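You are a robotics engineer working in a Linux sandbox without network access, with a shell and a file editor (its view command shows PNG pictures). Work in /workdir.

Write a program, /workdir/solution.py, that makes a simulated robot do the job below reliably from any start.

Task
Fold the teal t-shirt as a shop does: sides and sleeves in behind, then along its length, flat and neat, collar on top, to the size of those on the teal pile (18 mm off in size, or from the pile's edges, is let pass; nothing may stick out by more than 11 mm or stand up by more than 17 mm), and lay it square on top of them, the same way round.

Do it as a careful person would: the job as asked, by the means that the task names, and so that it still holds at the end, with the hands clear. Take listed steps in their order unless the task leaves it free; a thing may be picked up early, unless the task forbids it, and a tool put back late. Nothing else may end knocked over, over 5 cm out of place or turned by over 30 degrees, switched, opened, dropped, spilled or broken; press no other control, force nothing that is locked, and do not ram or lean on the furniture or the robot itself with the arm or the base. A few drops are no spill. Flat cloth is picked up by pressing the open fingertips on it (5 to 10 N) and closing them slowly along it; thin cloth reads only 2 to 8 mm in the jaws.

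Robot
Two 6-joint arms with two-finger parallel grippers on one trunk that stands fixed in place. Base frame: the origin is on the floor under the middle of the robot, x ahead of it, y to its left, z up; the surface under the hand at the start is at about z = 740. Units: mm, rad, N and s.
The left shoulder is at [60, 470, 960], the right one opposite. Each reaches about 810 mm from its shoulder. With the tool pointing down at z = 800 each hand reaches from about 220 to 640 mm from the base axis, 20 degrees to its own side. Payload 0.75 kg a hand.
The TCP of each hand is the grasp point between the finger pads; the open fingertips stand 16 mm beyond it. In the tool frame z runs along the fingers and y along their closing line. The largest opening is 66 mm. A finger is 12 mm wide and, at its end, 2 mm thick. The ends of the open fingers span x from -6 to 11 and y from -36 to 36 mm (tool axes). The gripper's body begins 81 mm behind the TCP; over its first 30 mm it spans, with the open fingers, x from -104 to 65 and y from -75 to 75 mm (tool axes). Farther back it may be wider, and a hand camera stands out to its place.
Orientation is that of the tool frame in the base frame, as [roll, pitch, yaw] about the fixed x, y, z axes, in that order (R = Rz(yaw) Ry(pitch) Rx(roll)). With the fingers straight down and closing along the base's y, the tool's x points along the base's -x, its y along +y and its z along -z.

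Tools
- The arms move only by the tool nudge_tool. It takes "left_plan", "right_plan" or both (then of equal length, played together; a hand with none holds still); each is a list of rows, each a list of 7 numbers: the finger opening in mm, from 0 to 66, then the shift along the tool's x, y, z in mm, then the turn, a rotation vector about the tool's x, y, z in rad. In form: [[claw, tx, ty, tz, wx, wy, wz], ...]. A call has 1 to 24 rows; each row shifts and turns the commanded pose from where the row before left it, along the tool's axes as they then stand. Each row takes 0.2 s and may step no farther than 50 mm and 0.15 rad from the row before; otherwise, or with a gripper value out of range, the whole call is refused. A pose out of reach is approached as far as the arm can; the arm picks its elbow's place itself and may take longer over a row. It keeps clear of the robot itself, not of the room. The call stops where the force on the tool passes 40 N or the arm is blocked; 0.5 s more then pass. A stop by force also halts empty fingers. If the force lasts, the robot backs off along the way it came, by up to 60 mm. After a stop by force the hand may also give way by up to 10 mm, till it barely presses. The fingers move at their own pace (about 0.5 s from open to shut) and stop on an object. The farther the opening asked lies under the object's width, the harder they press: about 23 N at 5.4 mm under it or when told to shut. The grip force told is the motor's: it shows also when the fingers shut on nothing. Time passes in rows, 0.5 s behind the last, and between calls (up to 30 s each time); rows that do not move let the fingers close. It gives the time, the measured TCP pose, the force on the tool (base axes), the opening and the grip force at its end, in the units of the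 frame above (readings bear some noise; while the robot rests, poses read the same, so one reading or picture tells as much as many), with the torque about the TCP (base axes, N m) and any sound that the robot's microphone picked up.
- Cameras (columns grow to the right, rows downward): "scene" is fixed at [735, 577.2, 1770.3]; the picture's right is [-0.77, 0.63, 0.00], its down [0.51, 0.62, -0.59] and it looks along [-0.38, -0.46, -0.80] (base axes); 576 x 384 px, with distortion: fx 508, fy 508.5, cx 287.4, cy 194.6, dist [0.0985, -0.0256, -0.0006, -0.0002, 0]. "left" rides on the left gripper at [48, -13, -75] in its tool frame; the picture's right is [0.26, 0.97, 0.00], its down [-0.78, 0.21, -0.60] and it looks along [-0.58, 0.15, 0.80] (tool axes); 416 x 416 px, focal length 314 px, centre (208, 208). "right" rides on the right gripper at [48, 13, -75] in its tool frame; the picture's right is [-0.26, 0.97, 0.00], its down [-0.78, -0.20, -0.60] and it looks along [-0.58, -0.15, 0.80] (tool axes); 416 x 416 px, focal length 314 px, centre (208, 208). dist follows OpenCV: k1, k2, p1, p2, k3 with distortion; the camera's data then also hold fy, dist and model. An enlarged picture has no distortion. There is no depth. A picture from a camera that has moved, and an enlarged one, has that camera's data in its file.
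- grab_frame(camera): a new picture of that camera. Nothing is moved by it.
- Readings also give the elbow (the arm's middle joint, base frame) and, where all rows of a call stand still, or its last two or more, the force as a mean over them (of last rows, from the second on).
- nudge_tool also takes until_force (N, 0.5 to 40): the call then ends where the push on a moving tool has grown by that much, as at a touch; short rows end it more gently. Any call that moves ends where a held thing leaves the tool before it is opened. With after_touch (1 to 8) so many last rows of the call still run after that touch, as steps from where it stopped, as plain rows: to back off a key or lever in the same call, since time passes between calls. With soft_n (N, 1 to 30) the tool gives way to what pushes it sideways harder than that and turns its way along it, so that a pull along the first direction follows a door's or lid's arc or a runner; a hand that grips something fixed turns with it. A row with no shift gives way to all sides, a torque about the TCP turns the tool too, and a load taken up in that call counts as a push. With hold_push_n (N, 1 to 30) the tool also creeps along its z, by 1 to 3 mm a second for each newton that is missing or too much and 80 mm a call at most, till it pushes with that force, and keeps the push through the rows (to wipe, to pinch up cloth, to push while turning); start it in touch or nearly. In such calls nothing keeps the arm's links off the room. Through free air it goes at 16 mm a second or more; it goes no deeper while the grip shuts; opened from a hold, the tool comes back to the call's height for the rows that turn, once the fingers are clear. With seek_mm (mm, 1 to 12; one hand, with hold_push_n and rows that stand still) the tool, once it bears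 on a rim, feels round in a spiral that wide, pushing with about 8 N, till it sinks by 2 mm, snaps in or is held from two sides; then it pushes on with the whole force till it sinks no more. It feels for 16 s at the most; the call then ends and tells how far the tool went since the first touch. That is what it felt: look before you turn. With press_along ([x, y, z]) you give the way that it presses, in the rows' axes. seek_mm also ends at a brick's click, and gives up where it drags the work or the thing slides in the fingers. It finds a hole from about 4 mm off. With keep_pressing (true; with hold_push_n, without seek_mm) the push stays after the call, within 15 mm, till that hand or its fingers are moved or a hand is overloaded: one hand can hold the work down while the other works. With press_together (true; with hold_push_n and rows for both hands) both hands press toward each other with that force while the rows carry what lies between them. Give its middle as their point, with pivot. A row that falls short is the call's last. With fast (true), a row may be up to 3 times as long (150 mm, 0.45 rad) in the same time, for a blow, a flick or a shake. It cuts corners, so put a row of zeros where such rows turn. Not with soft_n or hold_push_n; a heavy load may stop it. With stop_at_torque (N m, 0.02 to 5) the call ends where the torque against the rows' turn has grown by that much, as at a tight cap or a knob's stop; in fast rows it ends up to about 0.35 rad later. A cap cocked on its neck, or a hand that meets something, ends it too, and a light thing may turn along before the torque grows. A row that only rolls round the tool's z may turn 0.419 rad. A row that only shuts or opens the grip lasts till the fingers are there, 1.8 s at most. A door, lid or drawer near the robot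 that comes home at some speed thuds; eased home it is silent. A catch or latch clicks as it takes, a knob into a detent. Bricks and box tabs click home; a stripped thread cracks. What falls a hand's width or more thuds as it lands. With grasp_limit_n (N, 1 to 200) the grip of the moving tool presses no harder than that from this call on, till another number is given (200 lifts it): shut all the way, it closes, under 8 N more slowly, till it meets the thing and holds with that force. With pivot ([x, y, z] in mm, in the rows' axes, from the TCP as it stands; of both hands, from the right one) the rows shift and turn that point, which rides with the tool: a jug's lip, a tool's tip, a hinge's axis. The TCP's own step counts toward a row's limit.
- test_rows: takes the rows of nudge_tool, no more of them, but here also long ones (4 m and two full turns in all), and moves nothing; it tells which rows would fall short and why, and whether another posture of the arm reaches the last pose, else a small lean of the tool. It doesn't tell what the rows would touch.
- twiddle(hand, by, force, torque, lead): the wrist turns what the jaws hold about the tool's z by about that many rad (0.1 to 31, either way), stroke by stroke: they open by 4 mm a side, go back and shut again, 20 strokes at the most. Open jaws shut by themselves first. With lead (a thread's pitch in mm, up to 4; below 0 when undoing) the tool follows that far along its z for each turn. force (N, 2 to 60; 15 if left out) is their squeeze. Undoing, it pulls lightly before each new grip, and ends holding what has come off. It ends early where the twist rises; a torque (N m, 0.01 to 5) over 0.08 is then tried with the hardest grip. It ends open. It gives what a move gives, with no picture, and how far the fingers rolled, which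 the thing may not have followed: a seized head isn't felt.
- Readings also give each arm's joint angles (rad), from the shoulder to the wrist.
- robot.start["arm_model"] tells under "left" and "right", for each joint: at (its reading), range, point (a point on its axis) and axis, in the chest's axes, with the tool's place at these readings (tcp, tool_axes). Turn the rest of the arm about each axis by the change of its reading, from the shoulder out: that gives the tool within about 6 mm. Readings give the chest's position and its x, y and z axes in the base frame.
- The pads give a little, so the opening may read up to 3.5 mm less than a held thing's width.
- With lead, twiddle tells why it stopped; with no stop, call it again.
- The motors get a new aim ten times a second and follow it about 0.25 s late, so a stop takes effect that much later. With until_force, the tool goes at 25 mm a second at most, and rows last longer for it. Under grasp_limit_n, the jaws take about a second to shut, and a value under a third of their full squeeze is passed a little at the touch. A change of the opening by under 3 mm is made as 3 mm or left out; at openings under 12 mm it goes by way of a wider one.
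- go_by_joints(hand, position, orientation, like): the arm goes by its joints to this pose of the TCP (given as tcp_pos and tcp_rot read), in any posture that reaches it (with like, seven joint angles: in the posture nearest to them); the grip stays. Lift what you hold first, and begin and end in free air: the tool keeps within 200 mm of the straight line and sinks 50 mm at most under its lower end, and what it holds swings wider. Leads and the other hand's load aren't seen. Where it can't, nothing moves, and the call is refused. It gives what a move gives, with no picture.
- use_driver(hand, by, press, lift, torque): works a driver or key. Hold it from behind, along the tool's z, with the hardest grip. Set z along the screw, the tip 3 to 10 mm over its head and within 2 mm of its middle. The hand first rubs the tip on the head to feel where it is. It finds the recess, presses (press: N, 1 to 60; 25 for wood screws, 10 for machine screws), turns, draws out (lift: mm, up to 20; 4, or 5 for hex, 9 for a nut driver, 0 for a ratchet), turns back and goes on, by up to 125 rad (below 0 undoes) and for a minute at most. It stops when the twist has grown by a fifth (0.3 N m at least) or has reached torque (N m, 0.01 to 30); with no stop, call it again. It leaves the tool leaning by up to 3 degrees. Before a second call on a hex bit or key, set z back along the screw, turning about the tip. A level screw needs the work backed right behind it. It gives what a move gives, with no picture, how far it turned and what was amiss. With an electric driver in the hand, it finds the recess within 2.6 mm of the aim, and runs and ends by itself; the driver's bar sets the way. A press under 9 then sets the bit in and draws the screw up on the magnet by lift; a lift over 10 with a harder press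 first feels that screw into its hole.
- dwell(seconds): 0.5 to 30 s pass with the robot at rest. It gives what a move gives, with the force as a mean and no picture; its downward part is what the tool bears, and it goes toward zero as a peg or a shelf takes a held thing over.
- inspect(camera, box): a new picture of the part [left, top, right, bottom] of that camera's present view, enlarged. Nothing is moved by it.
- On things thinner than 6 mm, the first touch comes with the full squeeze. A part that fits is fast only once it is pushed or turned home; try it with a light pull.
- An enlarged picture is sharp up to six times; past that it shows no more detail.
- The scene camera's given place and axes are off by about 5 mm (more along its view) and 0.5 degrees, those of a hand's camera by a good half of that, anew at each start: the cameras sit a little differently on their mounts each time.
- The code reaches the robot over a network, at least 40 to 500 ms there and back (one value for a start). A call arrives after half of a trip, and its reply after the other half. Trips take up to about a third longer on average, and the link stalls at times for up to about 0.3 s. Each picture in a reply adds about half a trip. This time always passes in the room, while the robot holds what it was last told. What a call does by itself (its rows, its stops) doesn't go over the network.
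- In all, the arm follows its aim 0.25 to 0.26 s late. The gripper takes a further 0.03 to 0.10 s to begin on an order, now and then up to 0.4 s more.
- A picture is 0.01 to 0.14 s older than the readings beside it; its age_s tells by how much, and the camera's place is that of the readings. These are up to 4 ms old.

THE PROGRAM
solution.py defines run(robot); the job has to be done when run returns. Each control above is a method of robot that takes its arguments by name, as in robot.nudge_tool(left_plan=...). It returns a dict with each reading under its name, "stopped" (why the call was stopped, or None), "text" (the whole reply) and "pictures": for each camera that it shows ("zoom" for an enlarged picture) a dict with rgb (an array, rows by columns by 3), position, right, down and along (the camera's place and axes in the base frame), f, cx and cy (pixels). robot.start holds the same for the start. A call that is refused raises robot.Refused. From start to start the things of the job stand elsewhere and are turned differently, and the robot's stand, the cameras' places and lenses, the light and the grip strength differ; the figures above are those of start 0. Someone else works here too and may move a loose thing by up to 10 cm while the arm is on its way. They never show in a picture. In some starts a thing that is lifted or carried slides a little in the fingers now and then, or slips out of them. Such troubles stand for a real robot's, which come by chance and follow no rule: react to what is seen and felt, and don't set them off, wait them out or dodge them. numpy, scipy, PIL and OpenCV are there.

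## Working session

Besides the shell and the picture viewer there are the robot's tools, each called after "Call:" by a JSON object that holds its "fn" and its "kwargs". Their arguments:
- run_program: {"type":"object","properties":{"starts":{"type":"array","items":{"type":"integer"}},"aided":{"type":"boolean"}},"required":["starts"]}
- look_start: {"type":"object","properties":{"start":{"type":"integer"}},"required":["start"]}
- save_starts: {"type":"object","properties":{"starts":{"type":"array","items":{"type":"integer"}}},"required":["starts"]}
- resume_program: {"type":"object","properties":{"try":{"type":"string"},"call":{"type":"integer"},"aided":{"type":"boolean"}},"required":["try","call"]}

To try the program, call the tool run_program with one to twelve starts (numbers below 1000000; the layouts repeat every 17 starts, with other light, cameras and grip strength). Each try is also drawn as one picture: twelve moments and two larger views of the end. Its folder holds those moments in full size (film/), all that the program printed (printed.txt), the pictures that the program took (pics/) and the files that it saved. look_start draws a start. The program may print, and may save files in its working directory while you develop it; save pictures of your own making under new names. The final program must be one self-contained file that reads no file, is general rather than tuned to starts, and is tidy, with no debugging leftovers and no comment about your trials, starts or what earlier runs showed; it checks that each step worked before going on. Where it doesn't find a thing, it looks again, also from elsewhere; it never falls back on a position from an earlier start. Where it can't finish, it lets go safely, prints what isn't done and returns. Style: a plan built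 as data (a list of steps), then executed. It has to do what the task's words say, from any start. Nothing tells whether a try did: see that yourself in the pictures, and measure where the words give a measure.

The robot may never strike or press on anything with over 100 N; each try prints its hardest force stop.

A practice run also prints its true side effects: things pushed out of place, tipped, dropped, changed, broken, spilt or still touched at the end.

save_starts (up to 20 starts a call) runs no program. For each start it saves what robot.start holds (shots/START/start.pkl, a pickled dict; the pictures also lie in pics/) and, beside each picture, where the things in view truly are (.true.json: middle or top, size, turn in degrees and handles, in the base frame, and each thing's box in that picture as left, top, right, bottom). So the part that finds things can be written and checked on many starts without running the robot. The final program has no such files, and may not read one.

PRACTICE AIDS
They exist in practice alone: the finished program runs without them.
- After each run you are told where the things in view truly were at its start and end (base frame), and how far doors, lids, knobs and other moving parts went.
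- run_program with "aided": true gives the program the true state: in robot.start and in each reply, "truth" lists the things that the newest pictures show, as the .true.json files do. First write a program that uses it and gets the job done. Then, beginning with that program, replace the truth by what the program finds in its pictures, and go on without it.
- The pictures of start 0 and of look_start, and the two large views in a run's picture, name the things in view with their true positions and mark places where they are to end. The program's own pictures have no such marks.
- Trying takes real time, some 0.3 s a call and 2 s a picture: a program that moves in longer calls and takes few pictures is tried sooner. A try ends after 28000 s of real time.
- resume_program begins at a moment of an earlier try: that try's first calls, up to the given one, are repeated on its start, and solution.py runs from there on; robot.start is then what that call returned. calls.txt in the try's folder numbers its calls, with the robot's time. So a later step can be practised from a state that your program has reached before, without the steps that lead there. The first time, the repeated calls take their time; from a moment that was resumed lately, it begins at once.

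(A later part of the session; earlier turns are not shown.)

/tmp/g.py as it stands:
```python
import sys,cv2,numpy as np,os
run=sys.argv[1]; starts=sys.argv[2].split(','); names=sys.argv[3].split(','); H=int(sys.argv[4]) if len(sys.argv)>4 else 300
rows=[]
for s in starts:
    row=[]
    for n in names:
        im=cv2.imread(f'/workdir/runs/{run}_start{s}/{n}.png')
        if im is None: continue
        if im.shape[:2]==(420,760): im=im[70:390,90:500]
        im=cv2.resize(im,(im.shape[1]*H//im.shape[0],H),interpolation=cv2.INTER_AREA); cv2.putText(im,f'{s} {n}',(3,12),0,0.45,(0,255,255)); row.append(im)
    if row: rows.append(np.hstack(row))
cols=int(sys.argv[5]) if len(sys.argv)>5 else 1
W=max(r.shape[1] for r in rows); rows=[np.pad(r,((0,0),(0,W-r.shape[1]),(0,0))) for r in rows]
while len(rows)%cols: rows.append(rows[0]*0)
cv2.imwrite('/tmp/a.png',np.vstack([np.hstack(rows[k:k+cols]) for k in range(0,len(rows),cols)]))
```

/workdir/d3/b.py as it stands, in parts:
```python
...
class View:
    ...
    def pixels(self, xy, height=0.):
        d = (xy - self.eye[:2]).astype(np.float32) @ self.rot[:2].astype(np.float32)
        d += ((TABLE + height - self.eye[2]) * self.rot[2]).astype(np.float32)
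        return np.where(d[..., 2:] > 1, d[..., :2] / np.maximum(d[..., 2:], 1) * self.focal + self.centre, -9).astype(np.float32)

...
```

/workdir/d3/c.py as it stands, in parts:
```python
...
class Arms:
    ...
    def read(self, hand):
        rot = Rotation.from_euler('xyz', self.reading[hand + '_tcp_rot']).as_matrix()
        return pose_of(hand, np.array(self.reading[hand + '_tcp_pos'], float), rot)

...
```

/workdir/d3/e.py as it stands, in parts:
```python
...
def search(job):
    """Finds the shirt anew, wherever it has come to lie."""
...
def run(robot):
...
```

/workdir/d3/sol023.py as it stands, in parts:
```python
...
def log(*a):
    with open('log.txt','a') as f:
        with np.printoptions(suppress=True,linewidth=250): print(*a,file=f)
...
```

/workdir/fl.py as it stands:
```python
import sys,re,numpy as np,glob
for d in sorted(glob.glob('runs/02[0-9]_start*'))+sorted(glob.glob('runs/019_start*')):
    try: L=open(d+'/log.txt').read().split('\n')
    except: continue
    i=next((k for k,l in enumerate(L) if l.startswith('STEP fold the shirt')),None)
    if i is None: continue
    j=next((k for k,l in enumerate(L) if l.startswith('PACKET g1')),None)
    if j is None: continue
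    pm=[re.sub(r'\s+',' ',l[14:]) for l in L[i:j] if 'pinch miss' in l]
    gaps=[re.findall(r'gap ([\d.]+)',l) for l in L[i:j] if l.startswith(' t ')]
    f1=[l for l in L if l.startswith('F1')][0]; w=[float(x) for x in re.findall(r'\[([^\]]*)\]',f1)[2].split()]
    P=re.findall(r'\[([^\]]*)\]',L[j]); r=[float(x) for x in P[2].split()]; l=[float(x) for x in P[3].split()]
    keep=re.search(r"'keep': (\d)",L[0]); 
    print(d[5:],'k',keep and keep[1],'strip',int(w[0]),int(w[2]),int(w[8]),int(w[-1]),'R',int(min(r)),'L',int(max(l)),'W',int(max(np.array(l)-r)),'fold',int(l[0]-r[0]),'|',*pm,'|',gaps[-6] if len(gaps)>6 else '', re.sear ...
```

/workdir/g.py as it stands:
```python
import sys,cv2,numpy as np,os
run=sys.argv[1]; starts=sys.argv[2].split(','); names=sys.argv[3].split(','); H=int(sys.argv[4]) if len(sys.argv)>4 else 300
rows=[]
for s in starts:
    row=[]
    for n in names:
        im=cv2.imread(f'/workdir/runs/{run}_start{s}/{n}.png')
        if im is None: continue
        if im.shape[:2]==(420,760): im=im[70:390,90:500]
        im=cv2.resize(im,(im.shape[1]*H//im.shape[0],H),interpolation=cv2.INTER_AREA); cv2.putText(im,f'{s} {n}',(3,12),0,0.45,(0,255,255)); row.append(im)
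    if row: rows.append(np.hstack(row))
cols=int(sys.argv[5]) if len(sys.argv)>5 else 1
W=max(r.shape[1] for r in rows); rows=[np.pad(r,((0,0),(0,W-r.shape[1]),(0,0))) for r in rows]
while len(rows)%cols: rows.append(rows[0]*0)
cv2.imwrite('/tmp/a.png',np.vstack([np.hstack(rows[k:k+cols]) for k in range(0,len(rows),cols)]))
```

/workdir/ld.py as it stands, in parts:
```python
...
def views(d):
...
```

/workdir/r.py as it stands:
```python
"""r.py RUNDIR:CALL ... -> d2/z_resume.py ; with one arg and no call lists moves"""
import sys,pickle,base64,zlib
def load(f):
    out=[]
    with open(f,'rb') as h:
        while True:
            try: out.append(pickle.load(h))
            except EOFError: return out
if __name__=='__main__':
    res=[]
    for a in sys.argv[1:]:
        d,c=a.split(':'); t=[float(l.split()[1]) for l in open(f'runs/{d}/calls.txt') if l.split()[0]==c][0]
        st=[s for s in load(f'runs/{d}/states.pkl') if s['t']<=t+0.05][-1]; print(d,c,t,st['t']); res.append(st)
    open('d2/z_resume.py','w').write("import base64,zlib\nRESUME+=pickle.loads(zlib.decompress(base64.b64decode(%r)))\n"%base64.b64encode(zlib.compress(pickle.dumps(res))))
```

```bash
cd /workdir; python3 g.py 024 52,54,56,61,67 r,m2_1,m4_1,r_1,m2_2,m2_3,m4_2,r_2 260 1
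```

```text
[ WARN:0@0.054] global loadsave.cpp:275 findDecoder imread_('/workdir/runs/024_start52/m2_3.png'): can't open/read file: check file path/integrity
[ WARN:0@0.054] global loadsave.cpp:275 findDecoder imread_('/workdir/runs/024_start52/m4_2.png'): can't open/read file: check file path/integrity
[ WARN:0@0.093] global loadsave.cpp:275 findDecoder imread_('/workdir/runs/024_start54/r_1.png'): can't open/read file: check file path/integrity
[ WARN:0@0.093] global loadsave.cpp:275 findDecoder imread_('/workdir/runs/024_start54/m2_2.png'): can't open/read file: check file path/integrity
[ WARN:0@0.093] global loadsave.cpp:275 findDecoder imread_('/workdir/runs/024_start54/m2_3.png'): can't open/read file: check file path/integrity
[ WARN:0@0.093] global loadsave.cpp:275 findDecoder imread_('/workdir/runs/024_start54/m4_2.png'): can't open/read file: check file path/integrity
[ WARN:0@0.093] global loadsave.cpp:275 findDecoder imread_('/workdir/runs/024_start54/r_2.png'): can't open/read file: check file path/integrity
[ WARN:0@0.222] global loadsave.cpp:275 findDecoder imread_('/workdir/runs/024_start61/m4_2.png'): can't open/read file: check file path/integrity
[ WARN:0@0.252] global loadsave.cpp:275 findDecoder imread_('/workdir/runs/024_start67/m4_1.png'): can't open/read file: check file path/integrity
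[ WARN:0@0.252] global loadsave.cpp:275 findDecoder imread_('/workdir/runs/024_start67/r_1.png'): can't open/read file: check file path/integrity
[ WARN:0@0.260] global loadsave.cpp:275 findDecoder imread_('/workdir/runs/024_start67/m2_3.png'): can't open/read file: check file path/integrity
[ WARN:0@0.260] global loadsave.cpp:275 findDecoder imread_('/workdir/runs/024_start67/m4_2.png'): can't open/read file: check file path/integrity
[ WARN:0@0.260] global loadsave.cpp:275 findDecoder imread_('/workdir/runs/024_start67/r_2.png'): can't open/read file: check file path/integrity
```

View /tmp/a.png

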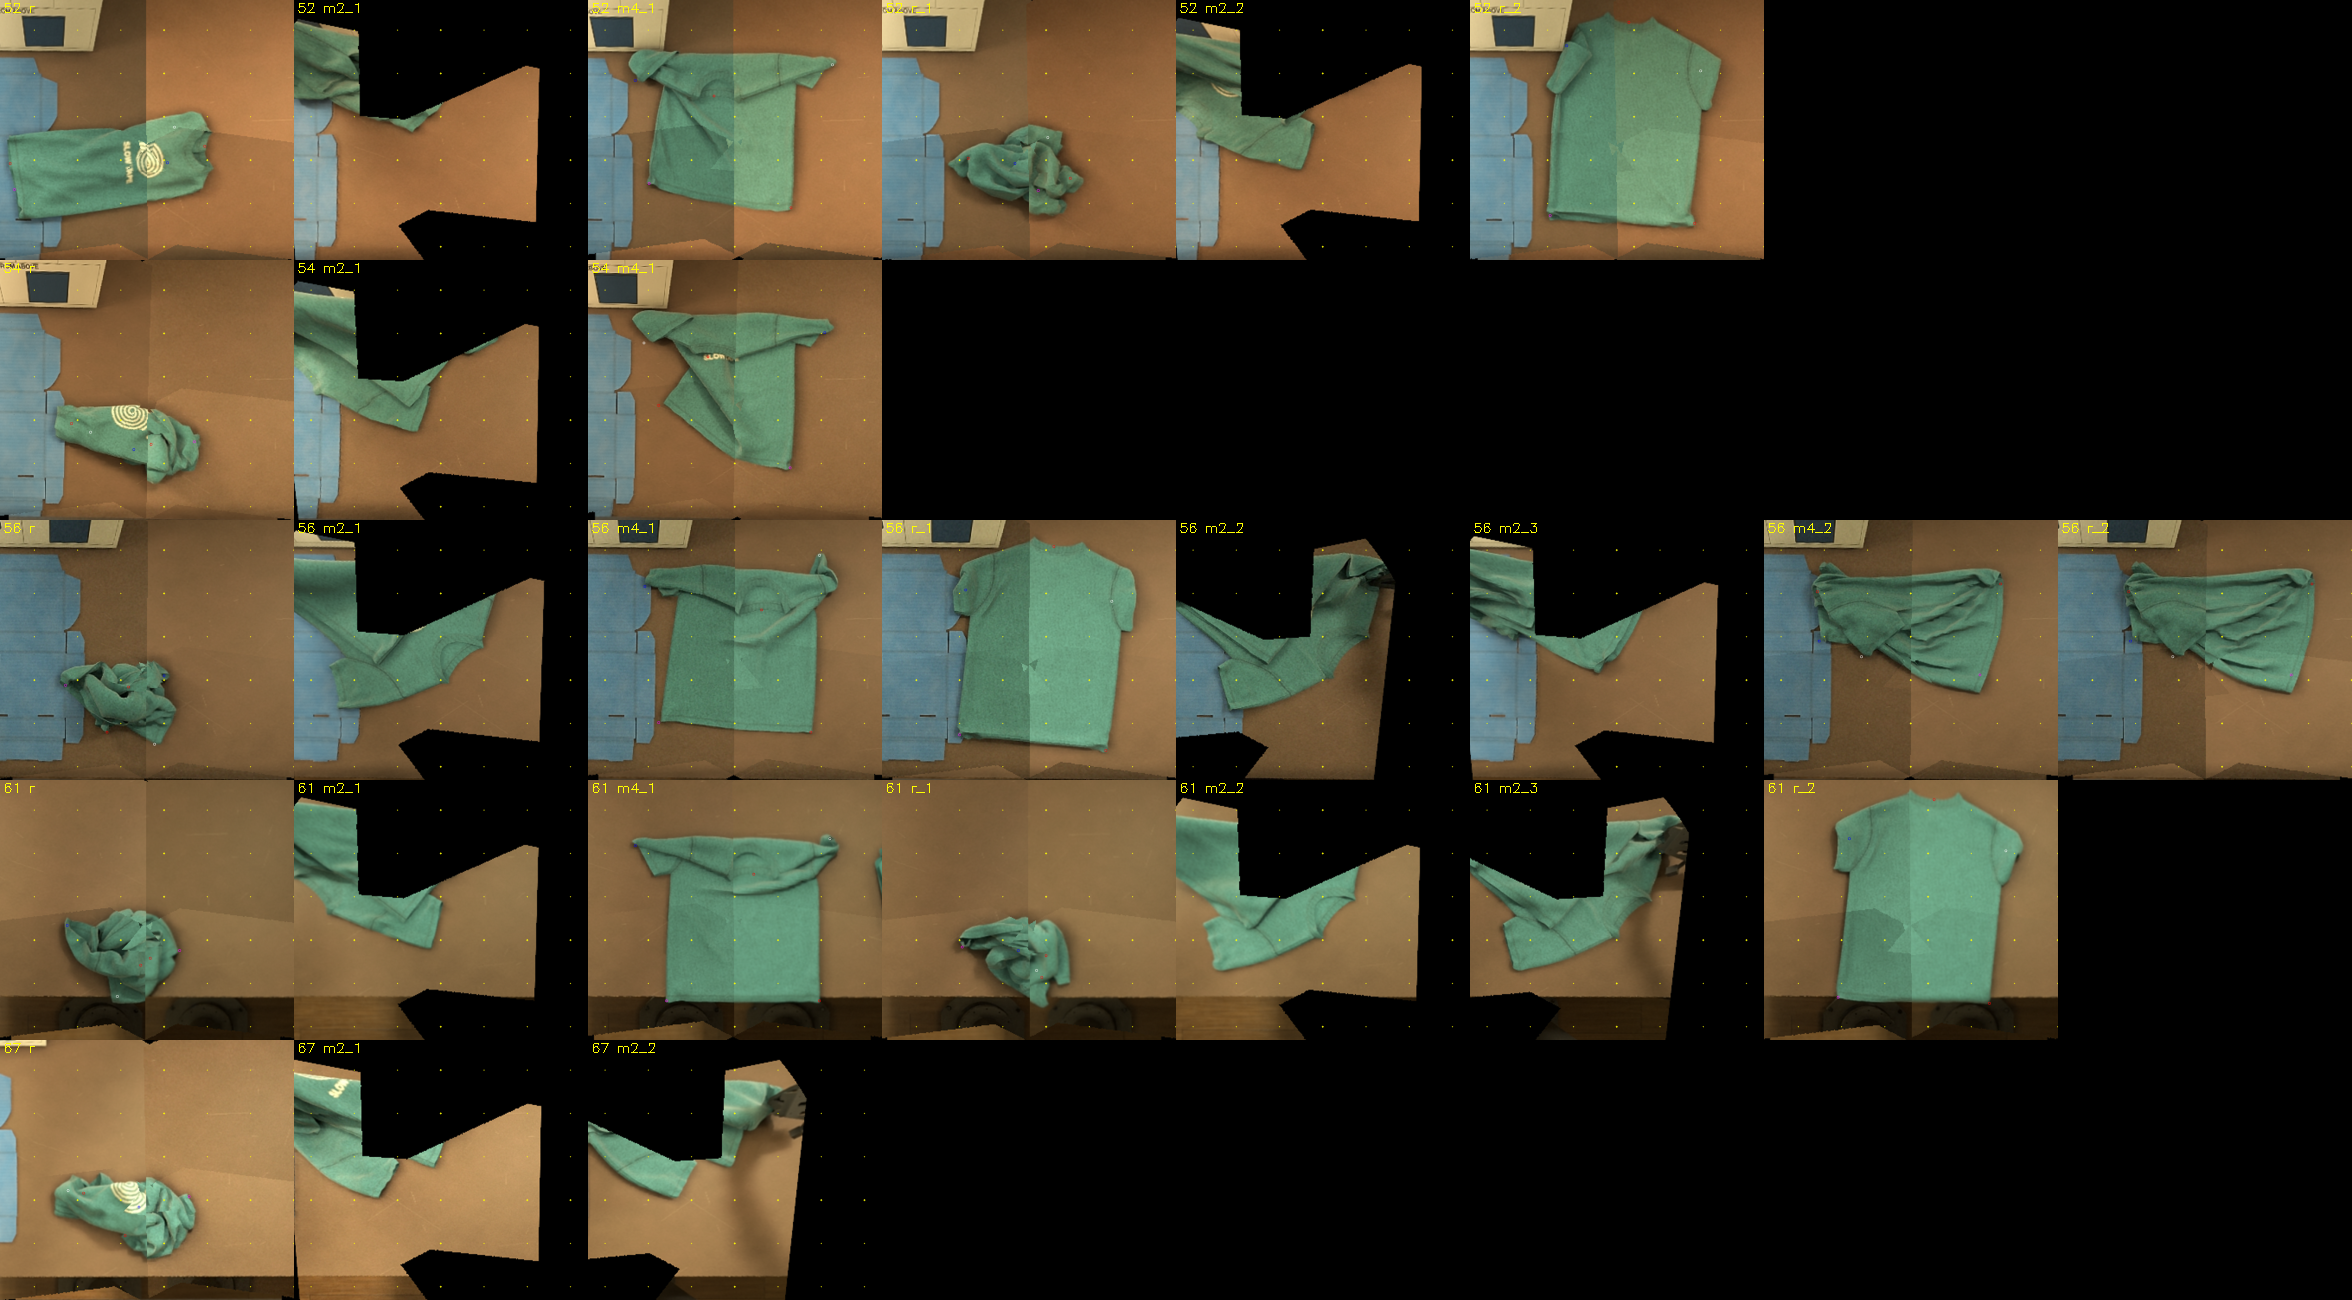

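```bash
cd /workdir; for s in 56 61; do echo "== $s"; awk '/^TROUBLE/{on=1} on' runs/024_start$s/log.txt | grep -E "^(STEP take|TROUBLE|M2|M4|M5|TAKE|   pinch)" | sed -E 's/\(array\(//; s/np\.(False|True)_/\1/; s/  +/ /g' | cut -c1-130 | head -18; done; cat ld.py; cat > tk.py <<'E'
import sys,re,cv2,numpy as np
from ld import *
name=sys.argv[1]; vs=views(name); L=open(f'runs/{name}/log.txt').read().split('\n')
ims=[]; last=None; on=False
for l in L:
    if l.startswith('TROUBLE'): on=True
    if l.startswith('  view'): last=int(l.split()[1]); fresh=True
    if on and l.startswith('TAKE') and fresh and 'None' not in l:
        q=[float(x) for x in re.search(r'array\(\[([^\]]*)\]',l)[1].split(',')]
        v=vs[last]; im=np.ascontiguousarray(v.rgb[...,::-1]); p=v.pixels(np.array([q[:2]]))[0]
        cv2.circle(im,(int(p[0]),int(p[1])),6,(0,0,255),1); cv2.putText(im,l.split()[1]+' %d'%last,(3,14),0,.5,(0,255,255)); ims.append(cv2.resize(im,(300,300),interpolation=cv2.INTER_AREA)); fresh=False
while len(ims)%7: ims.append(ims[0]*0)
cv2.imwrite(sys.argv[2],np.vstack([np.hstack(ims[k:k+7]) for k in range(0,len(ims),7)]))
E
python3 tk.py 024_start56 /tmp/a.png; python3 tk.py 024_start61 /tmp/b.png; python3 tk.py 024_start52 /tmp/c.png; python3 -c "
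import cv2,numpy as np
cv2.imwrite('/tmp/a.png',np.vstack([cv2.imread('/tmp/%s.png'%k) for k in 'ab']))"
```

```text
== 56
TROUBLE lay it flat by its hem test fault hem
STEP take the shirt off the pile
STEP take the shirt by a corner
TAKE right [403. 217.] None
TAKE left [400. 218.] [400.13, 218.09, 756. , -0. , -0. , -1.66]), False, [0])
TAKE left [399. 218.] [399.14, 218.02, 756. , -0. , -0. , -1.61]), False, [0])
 pinch miss left [ 0.7 -2.3 6. ] gap 3.6
STEP take the opposite corner
TAKE right [354. -40.] [354.15, -40.31, 756. , -0. , 0. , 1.73]), False, [0])
 pinch miss right [-10.3 -3. -1. ] gap 5.6
TAKE left [335. 15.] [334.9 , 15.01, 756. , 0. , -0. , -1.28]), False, [0])
 pinch miss left [-0.8 -2.1 3.4] gap 3.6
STEP take both sleeves
M2 right 334.0 210.0
TAKE right [ 623. -103.] [ 619.52, -110.34, 753.64, 0.22, 0.5 , 1.15]), False, [0])
 pinch miss right [2.6 3.2 4. ] gap 5.0
M2 left 334.0 196.0
TAKE left [350. 202.] [350.13, 202.18, 756. , 0. , -0. , -0.63]), True, [0])
== 61
TROUBLE lay the shirt out by its sleeves test fault sleeves
STEP take the shirt off the pile
STEP take the shirt by a corner
TAKE right [428. 214.] None
TAKE left [417. 209.] [417.38, 209.13, 756. , -0. , -0. , -1.91]), False, [0])
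TAKE left [419. 207.] [419.01, 207.26, 756. , -0. , -0. , -1.93]), False, [0])
 pinch miss left [-0.6 0.1 3.6] gap 4.5
STEP take the opposite corner
TAKE right [419. -0.] [418.87, -0.02, 756. , 0. , 0. , 1.53]), False, [0])
 pinch miss right [-1.7 0.6 3. ] gap 3.8
TAKE left [436. 46.] [436.04, 46.09, 756. , 0. , -0. , -1.49]), False, [0])
 pinch miss left [-0.4 0.1 4.2] gap 5.9
STEP take both sleeves
M2 right 382.0 32.0
TAKE right [399. 34.] [397.93, 33.21, 755.92, 0.09, 0.05, 0.52]), False, [0])
 pinch miss right [1.5 0. 4. ] gap 3.8
M4 337 120840.0 [342. 184.] [ 272. -146.]
TAKE left [356. 167.] [355.72, 166.78, 756. , -0. , -0. , -1.78]), False, [0])
import sys,os,pickle,numpy as np,cv2
sys.path.insert(0,'/workdir')
import solution as S
from r import load
np.set_printoptions(suppress=True,precision=2,linewidth=200)
S.log=lambda *a:None
def views(d):
    out=[]
    for k in load(f'/workdir/runs/{d}/views.pkl'):
        v=S.View.__new__(S.View)
        pic=dict(rgb=k['rgb'],position=k['eye'],right=k['rot'][:,0],down=k['rot'][:,1],along=k['rot'][:,2],f=k['focal'],cx=k['centre'][0]+.5,cy=k['centre'][1]+.5)
        q=S.pose_of(k['hand'],*S.tool_at(S.SHOULDER[k['hand']],k['joints']))
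        v.__init__(k['hand'],pic,q); v.__dict__.update(k); out.append(v)
    return out
```

View /tmp/a.png

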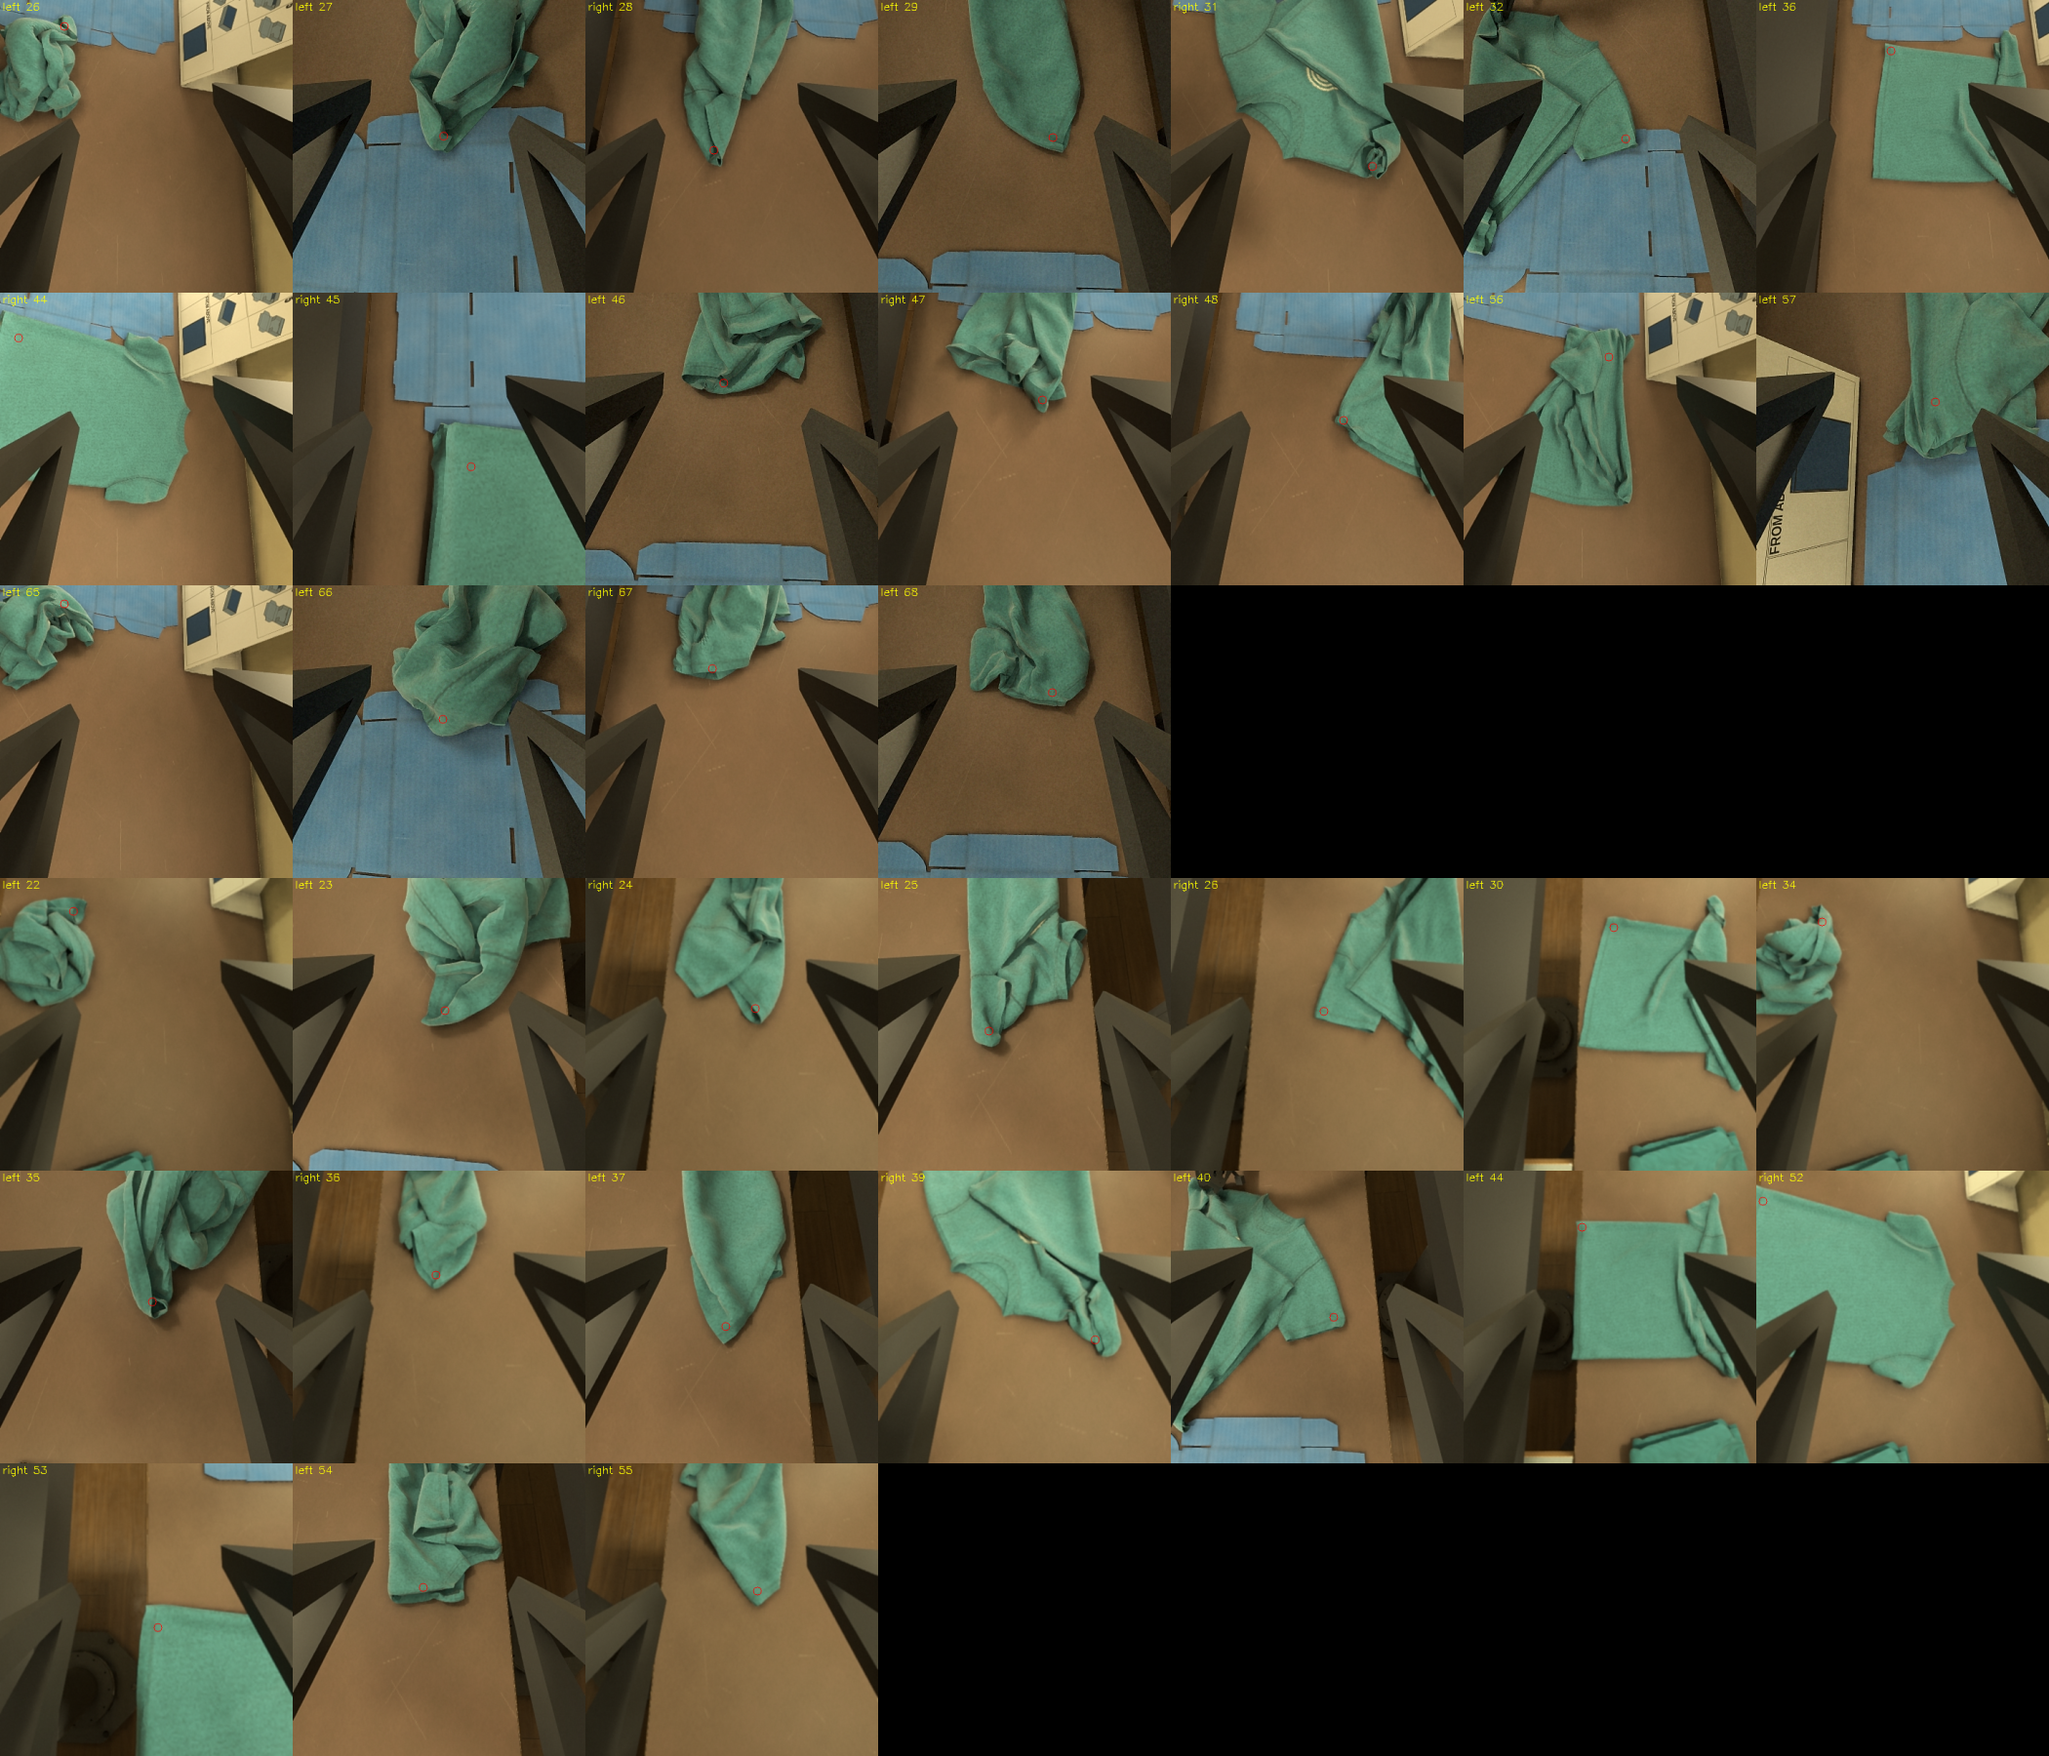

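```bash
cd /workdir; ls -la sim | head -60; which gcc g++ cc clang; python3 -c "import numba" ; python3 -c "import mujoco"; cat > rg.py <<'E'
import subprocess,re,numpy as np
rows=[]
for l in subprocess.run(['python3','fl.py'],capture_output=True,text=True).stdout.split('\n'):
    if not l or 'emblem None' in l or 'start28' in l: continue
    t=l.split(); g=[float(x) for x in re.findall(r"'([\d.]+)'",l)]
    rows.append([*map(float,t[4:8]),float(t[9]),float(t[11]),float(t[13]),float(t[15]),*g])
A=np.array(rows); np.set_printoptions(precision=2,suppress=True)
for name,y in (('W',A[:,6]),('fold',A[:,7])):
  for cols in ([0],[1],[2],[3],[2,8,9],[1,2,8,9],[7,8,9]):
    X=np.column_stack([A[:,cols]-A[:,cols].mean(0),np.ones(len(A))]); b=np.linalg.lstsq(X,y,rcond=None)[0]; print(name,cols,b,'sd',(y-X@b).std().round(1),y.std().round(1))
E
python3 rg.py
```

```text
total 116
drwxr-xr-x  2 agent agent 4096 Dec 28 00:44 .
drwxr-xr-x 11 agent agent 4096 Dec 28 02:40 ..
-rw-r--r--  1 agent agent 9702 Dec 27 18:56 cl.py
-rw-r--r--  1 agent agent 3062 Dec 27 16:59 lib.py
-rw-r--r--  1 agent agent  919 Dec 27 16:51 t1.py
-rw-r--r--  1 agent agent  817 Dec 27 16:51 t2.py
-rw-r--r--  1 agent agent  442 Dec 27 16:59 t3.py
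-rw-r--r--  1 agent agent 1508 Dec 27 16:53 t4.py
-rw-r--r--  1 agent agent  741 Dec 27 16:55 t5.py
-rw-r--r--  1 agent agent 1073 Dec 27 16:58 t6.py
-rw-r--r--  1 agent agent 1328 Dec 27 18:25 t7.py
-rw-r--r--  1 agent agent 1106 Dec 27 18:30 t8.py
-rw-r--r--  1 agent agent 6411 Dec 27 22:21 twin.py
-rw-r--r--  1 agent agent 2739 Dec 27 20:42 u.py
-rw-r--r--  1 agent agent 1160 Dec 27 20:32 u1.py
-rw-r--r--  1 agent agent 2467 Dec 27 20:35 u2.py
-rw-r--r--  1 agent agent  898 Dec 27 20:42 u3.py
-rw-r--r--  1 agent agent  423 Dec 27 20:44 u4.py
-rw-r--r--  1 agent agent 2304 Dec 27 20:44 u5.py
-rw-r--r--  1 agent agent  962 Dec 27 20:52 u6.py
-rw-r--r--  1 agent agent  950 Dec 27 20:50 u7.py
-rw-r--r--  1 agent agent 1017 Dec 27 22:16 u8.py
-rw-r--r--  1 agent agent 1105 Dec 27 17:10 w1.py
-rw-r--r--  1 agent agent 1035 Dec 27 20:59 w2.py
-rw-r--r--  1 agent agent  735 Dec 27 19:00 w3.py
-rw-r--r--  1 agent agent 1377 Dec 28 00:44 w4.py
W [0] [  0.5  236.41] sd 15.3 15.9
W [1] [  0.38 236.41] sd 15.7 15.9
W [2] [  0.32 236.41] sd 15.7 15.9
W [3] [  0.35 236.41] sd 15.7 15.9
W [2, 8, 9] [  0.39  -0.87  -1.47 236.41] sd 15.6 15.9
W [1, 2, 8, 9] [  0.21   0.23  -0.76  -1.36 236.41] sd 15.5 15.9
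W [7, 8, 9] [  1.46   0.11  -0.88 236.41] sd 13.4 15.9
fold [0] [  0.31 185.63] sd 5.1 5.7
fold [1] [  0.28 185.63] sd 5.4 5.7
fold [2] [  0.54 185.63] sd 4.6 5.7
fold [3] [  0.44 185.63] sd 4.7 5.7
fold [2, 8, 9] [  0.57  -0.49  -0.77 185.63] sd 4.4 5.7
fold [1, 2, 8, 9] [ -0.29   0.8   -0.64  -0.92 185.63] sd 4.2 5.7
fold [7, 8, 9] [  1.     0.    -0.   185.63] sd 0.0 5.7which: no gcc in (/usr/local/sbin:/usr/local/bin:/usr/sbin:/usr/bin:/sbin:/bin)
which: no g++ in (/usr/local/sbin:/usr/local/bin:/usr/sbin:/usr/bin:/sbin:/bin)
which: no cc in (/usr/local/sbin:/usr/local/bin:/usr/sbin:/usr/bin:/sbin:/bin)
which: no clang in (/usr/local/sbin:/usr/local/bin:/usr/sbin:/usr/bin:/sbin:/bin)
Traceback (most recent call last):
  File "<string>", line 1, in <module>
    import numba
ModuleNotFoundError: No module named 'numba'
```

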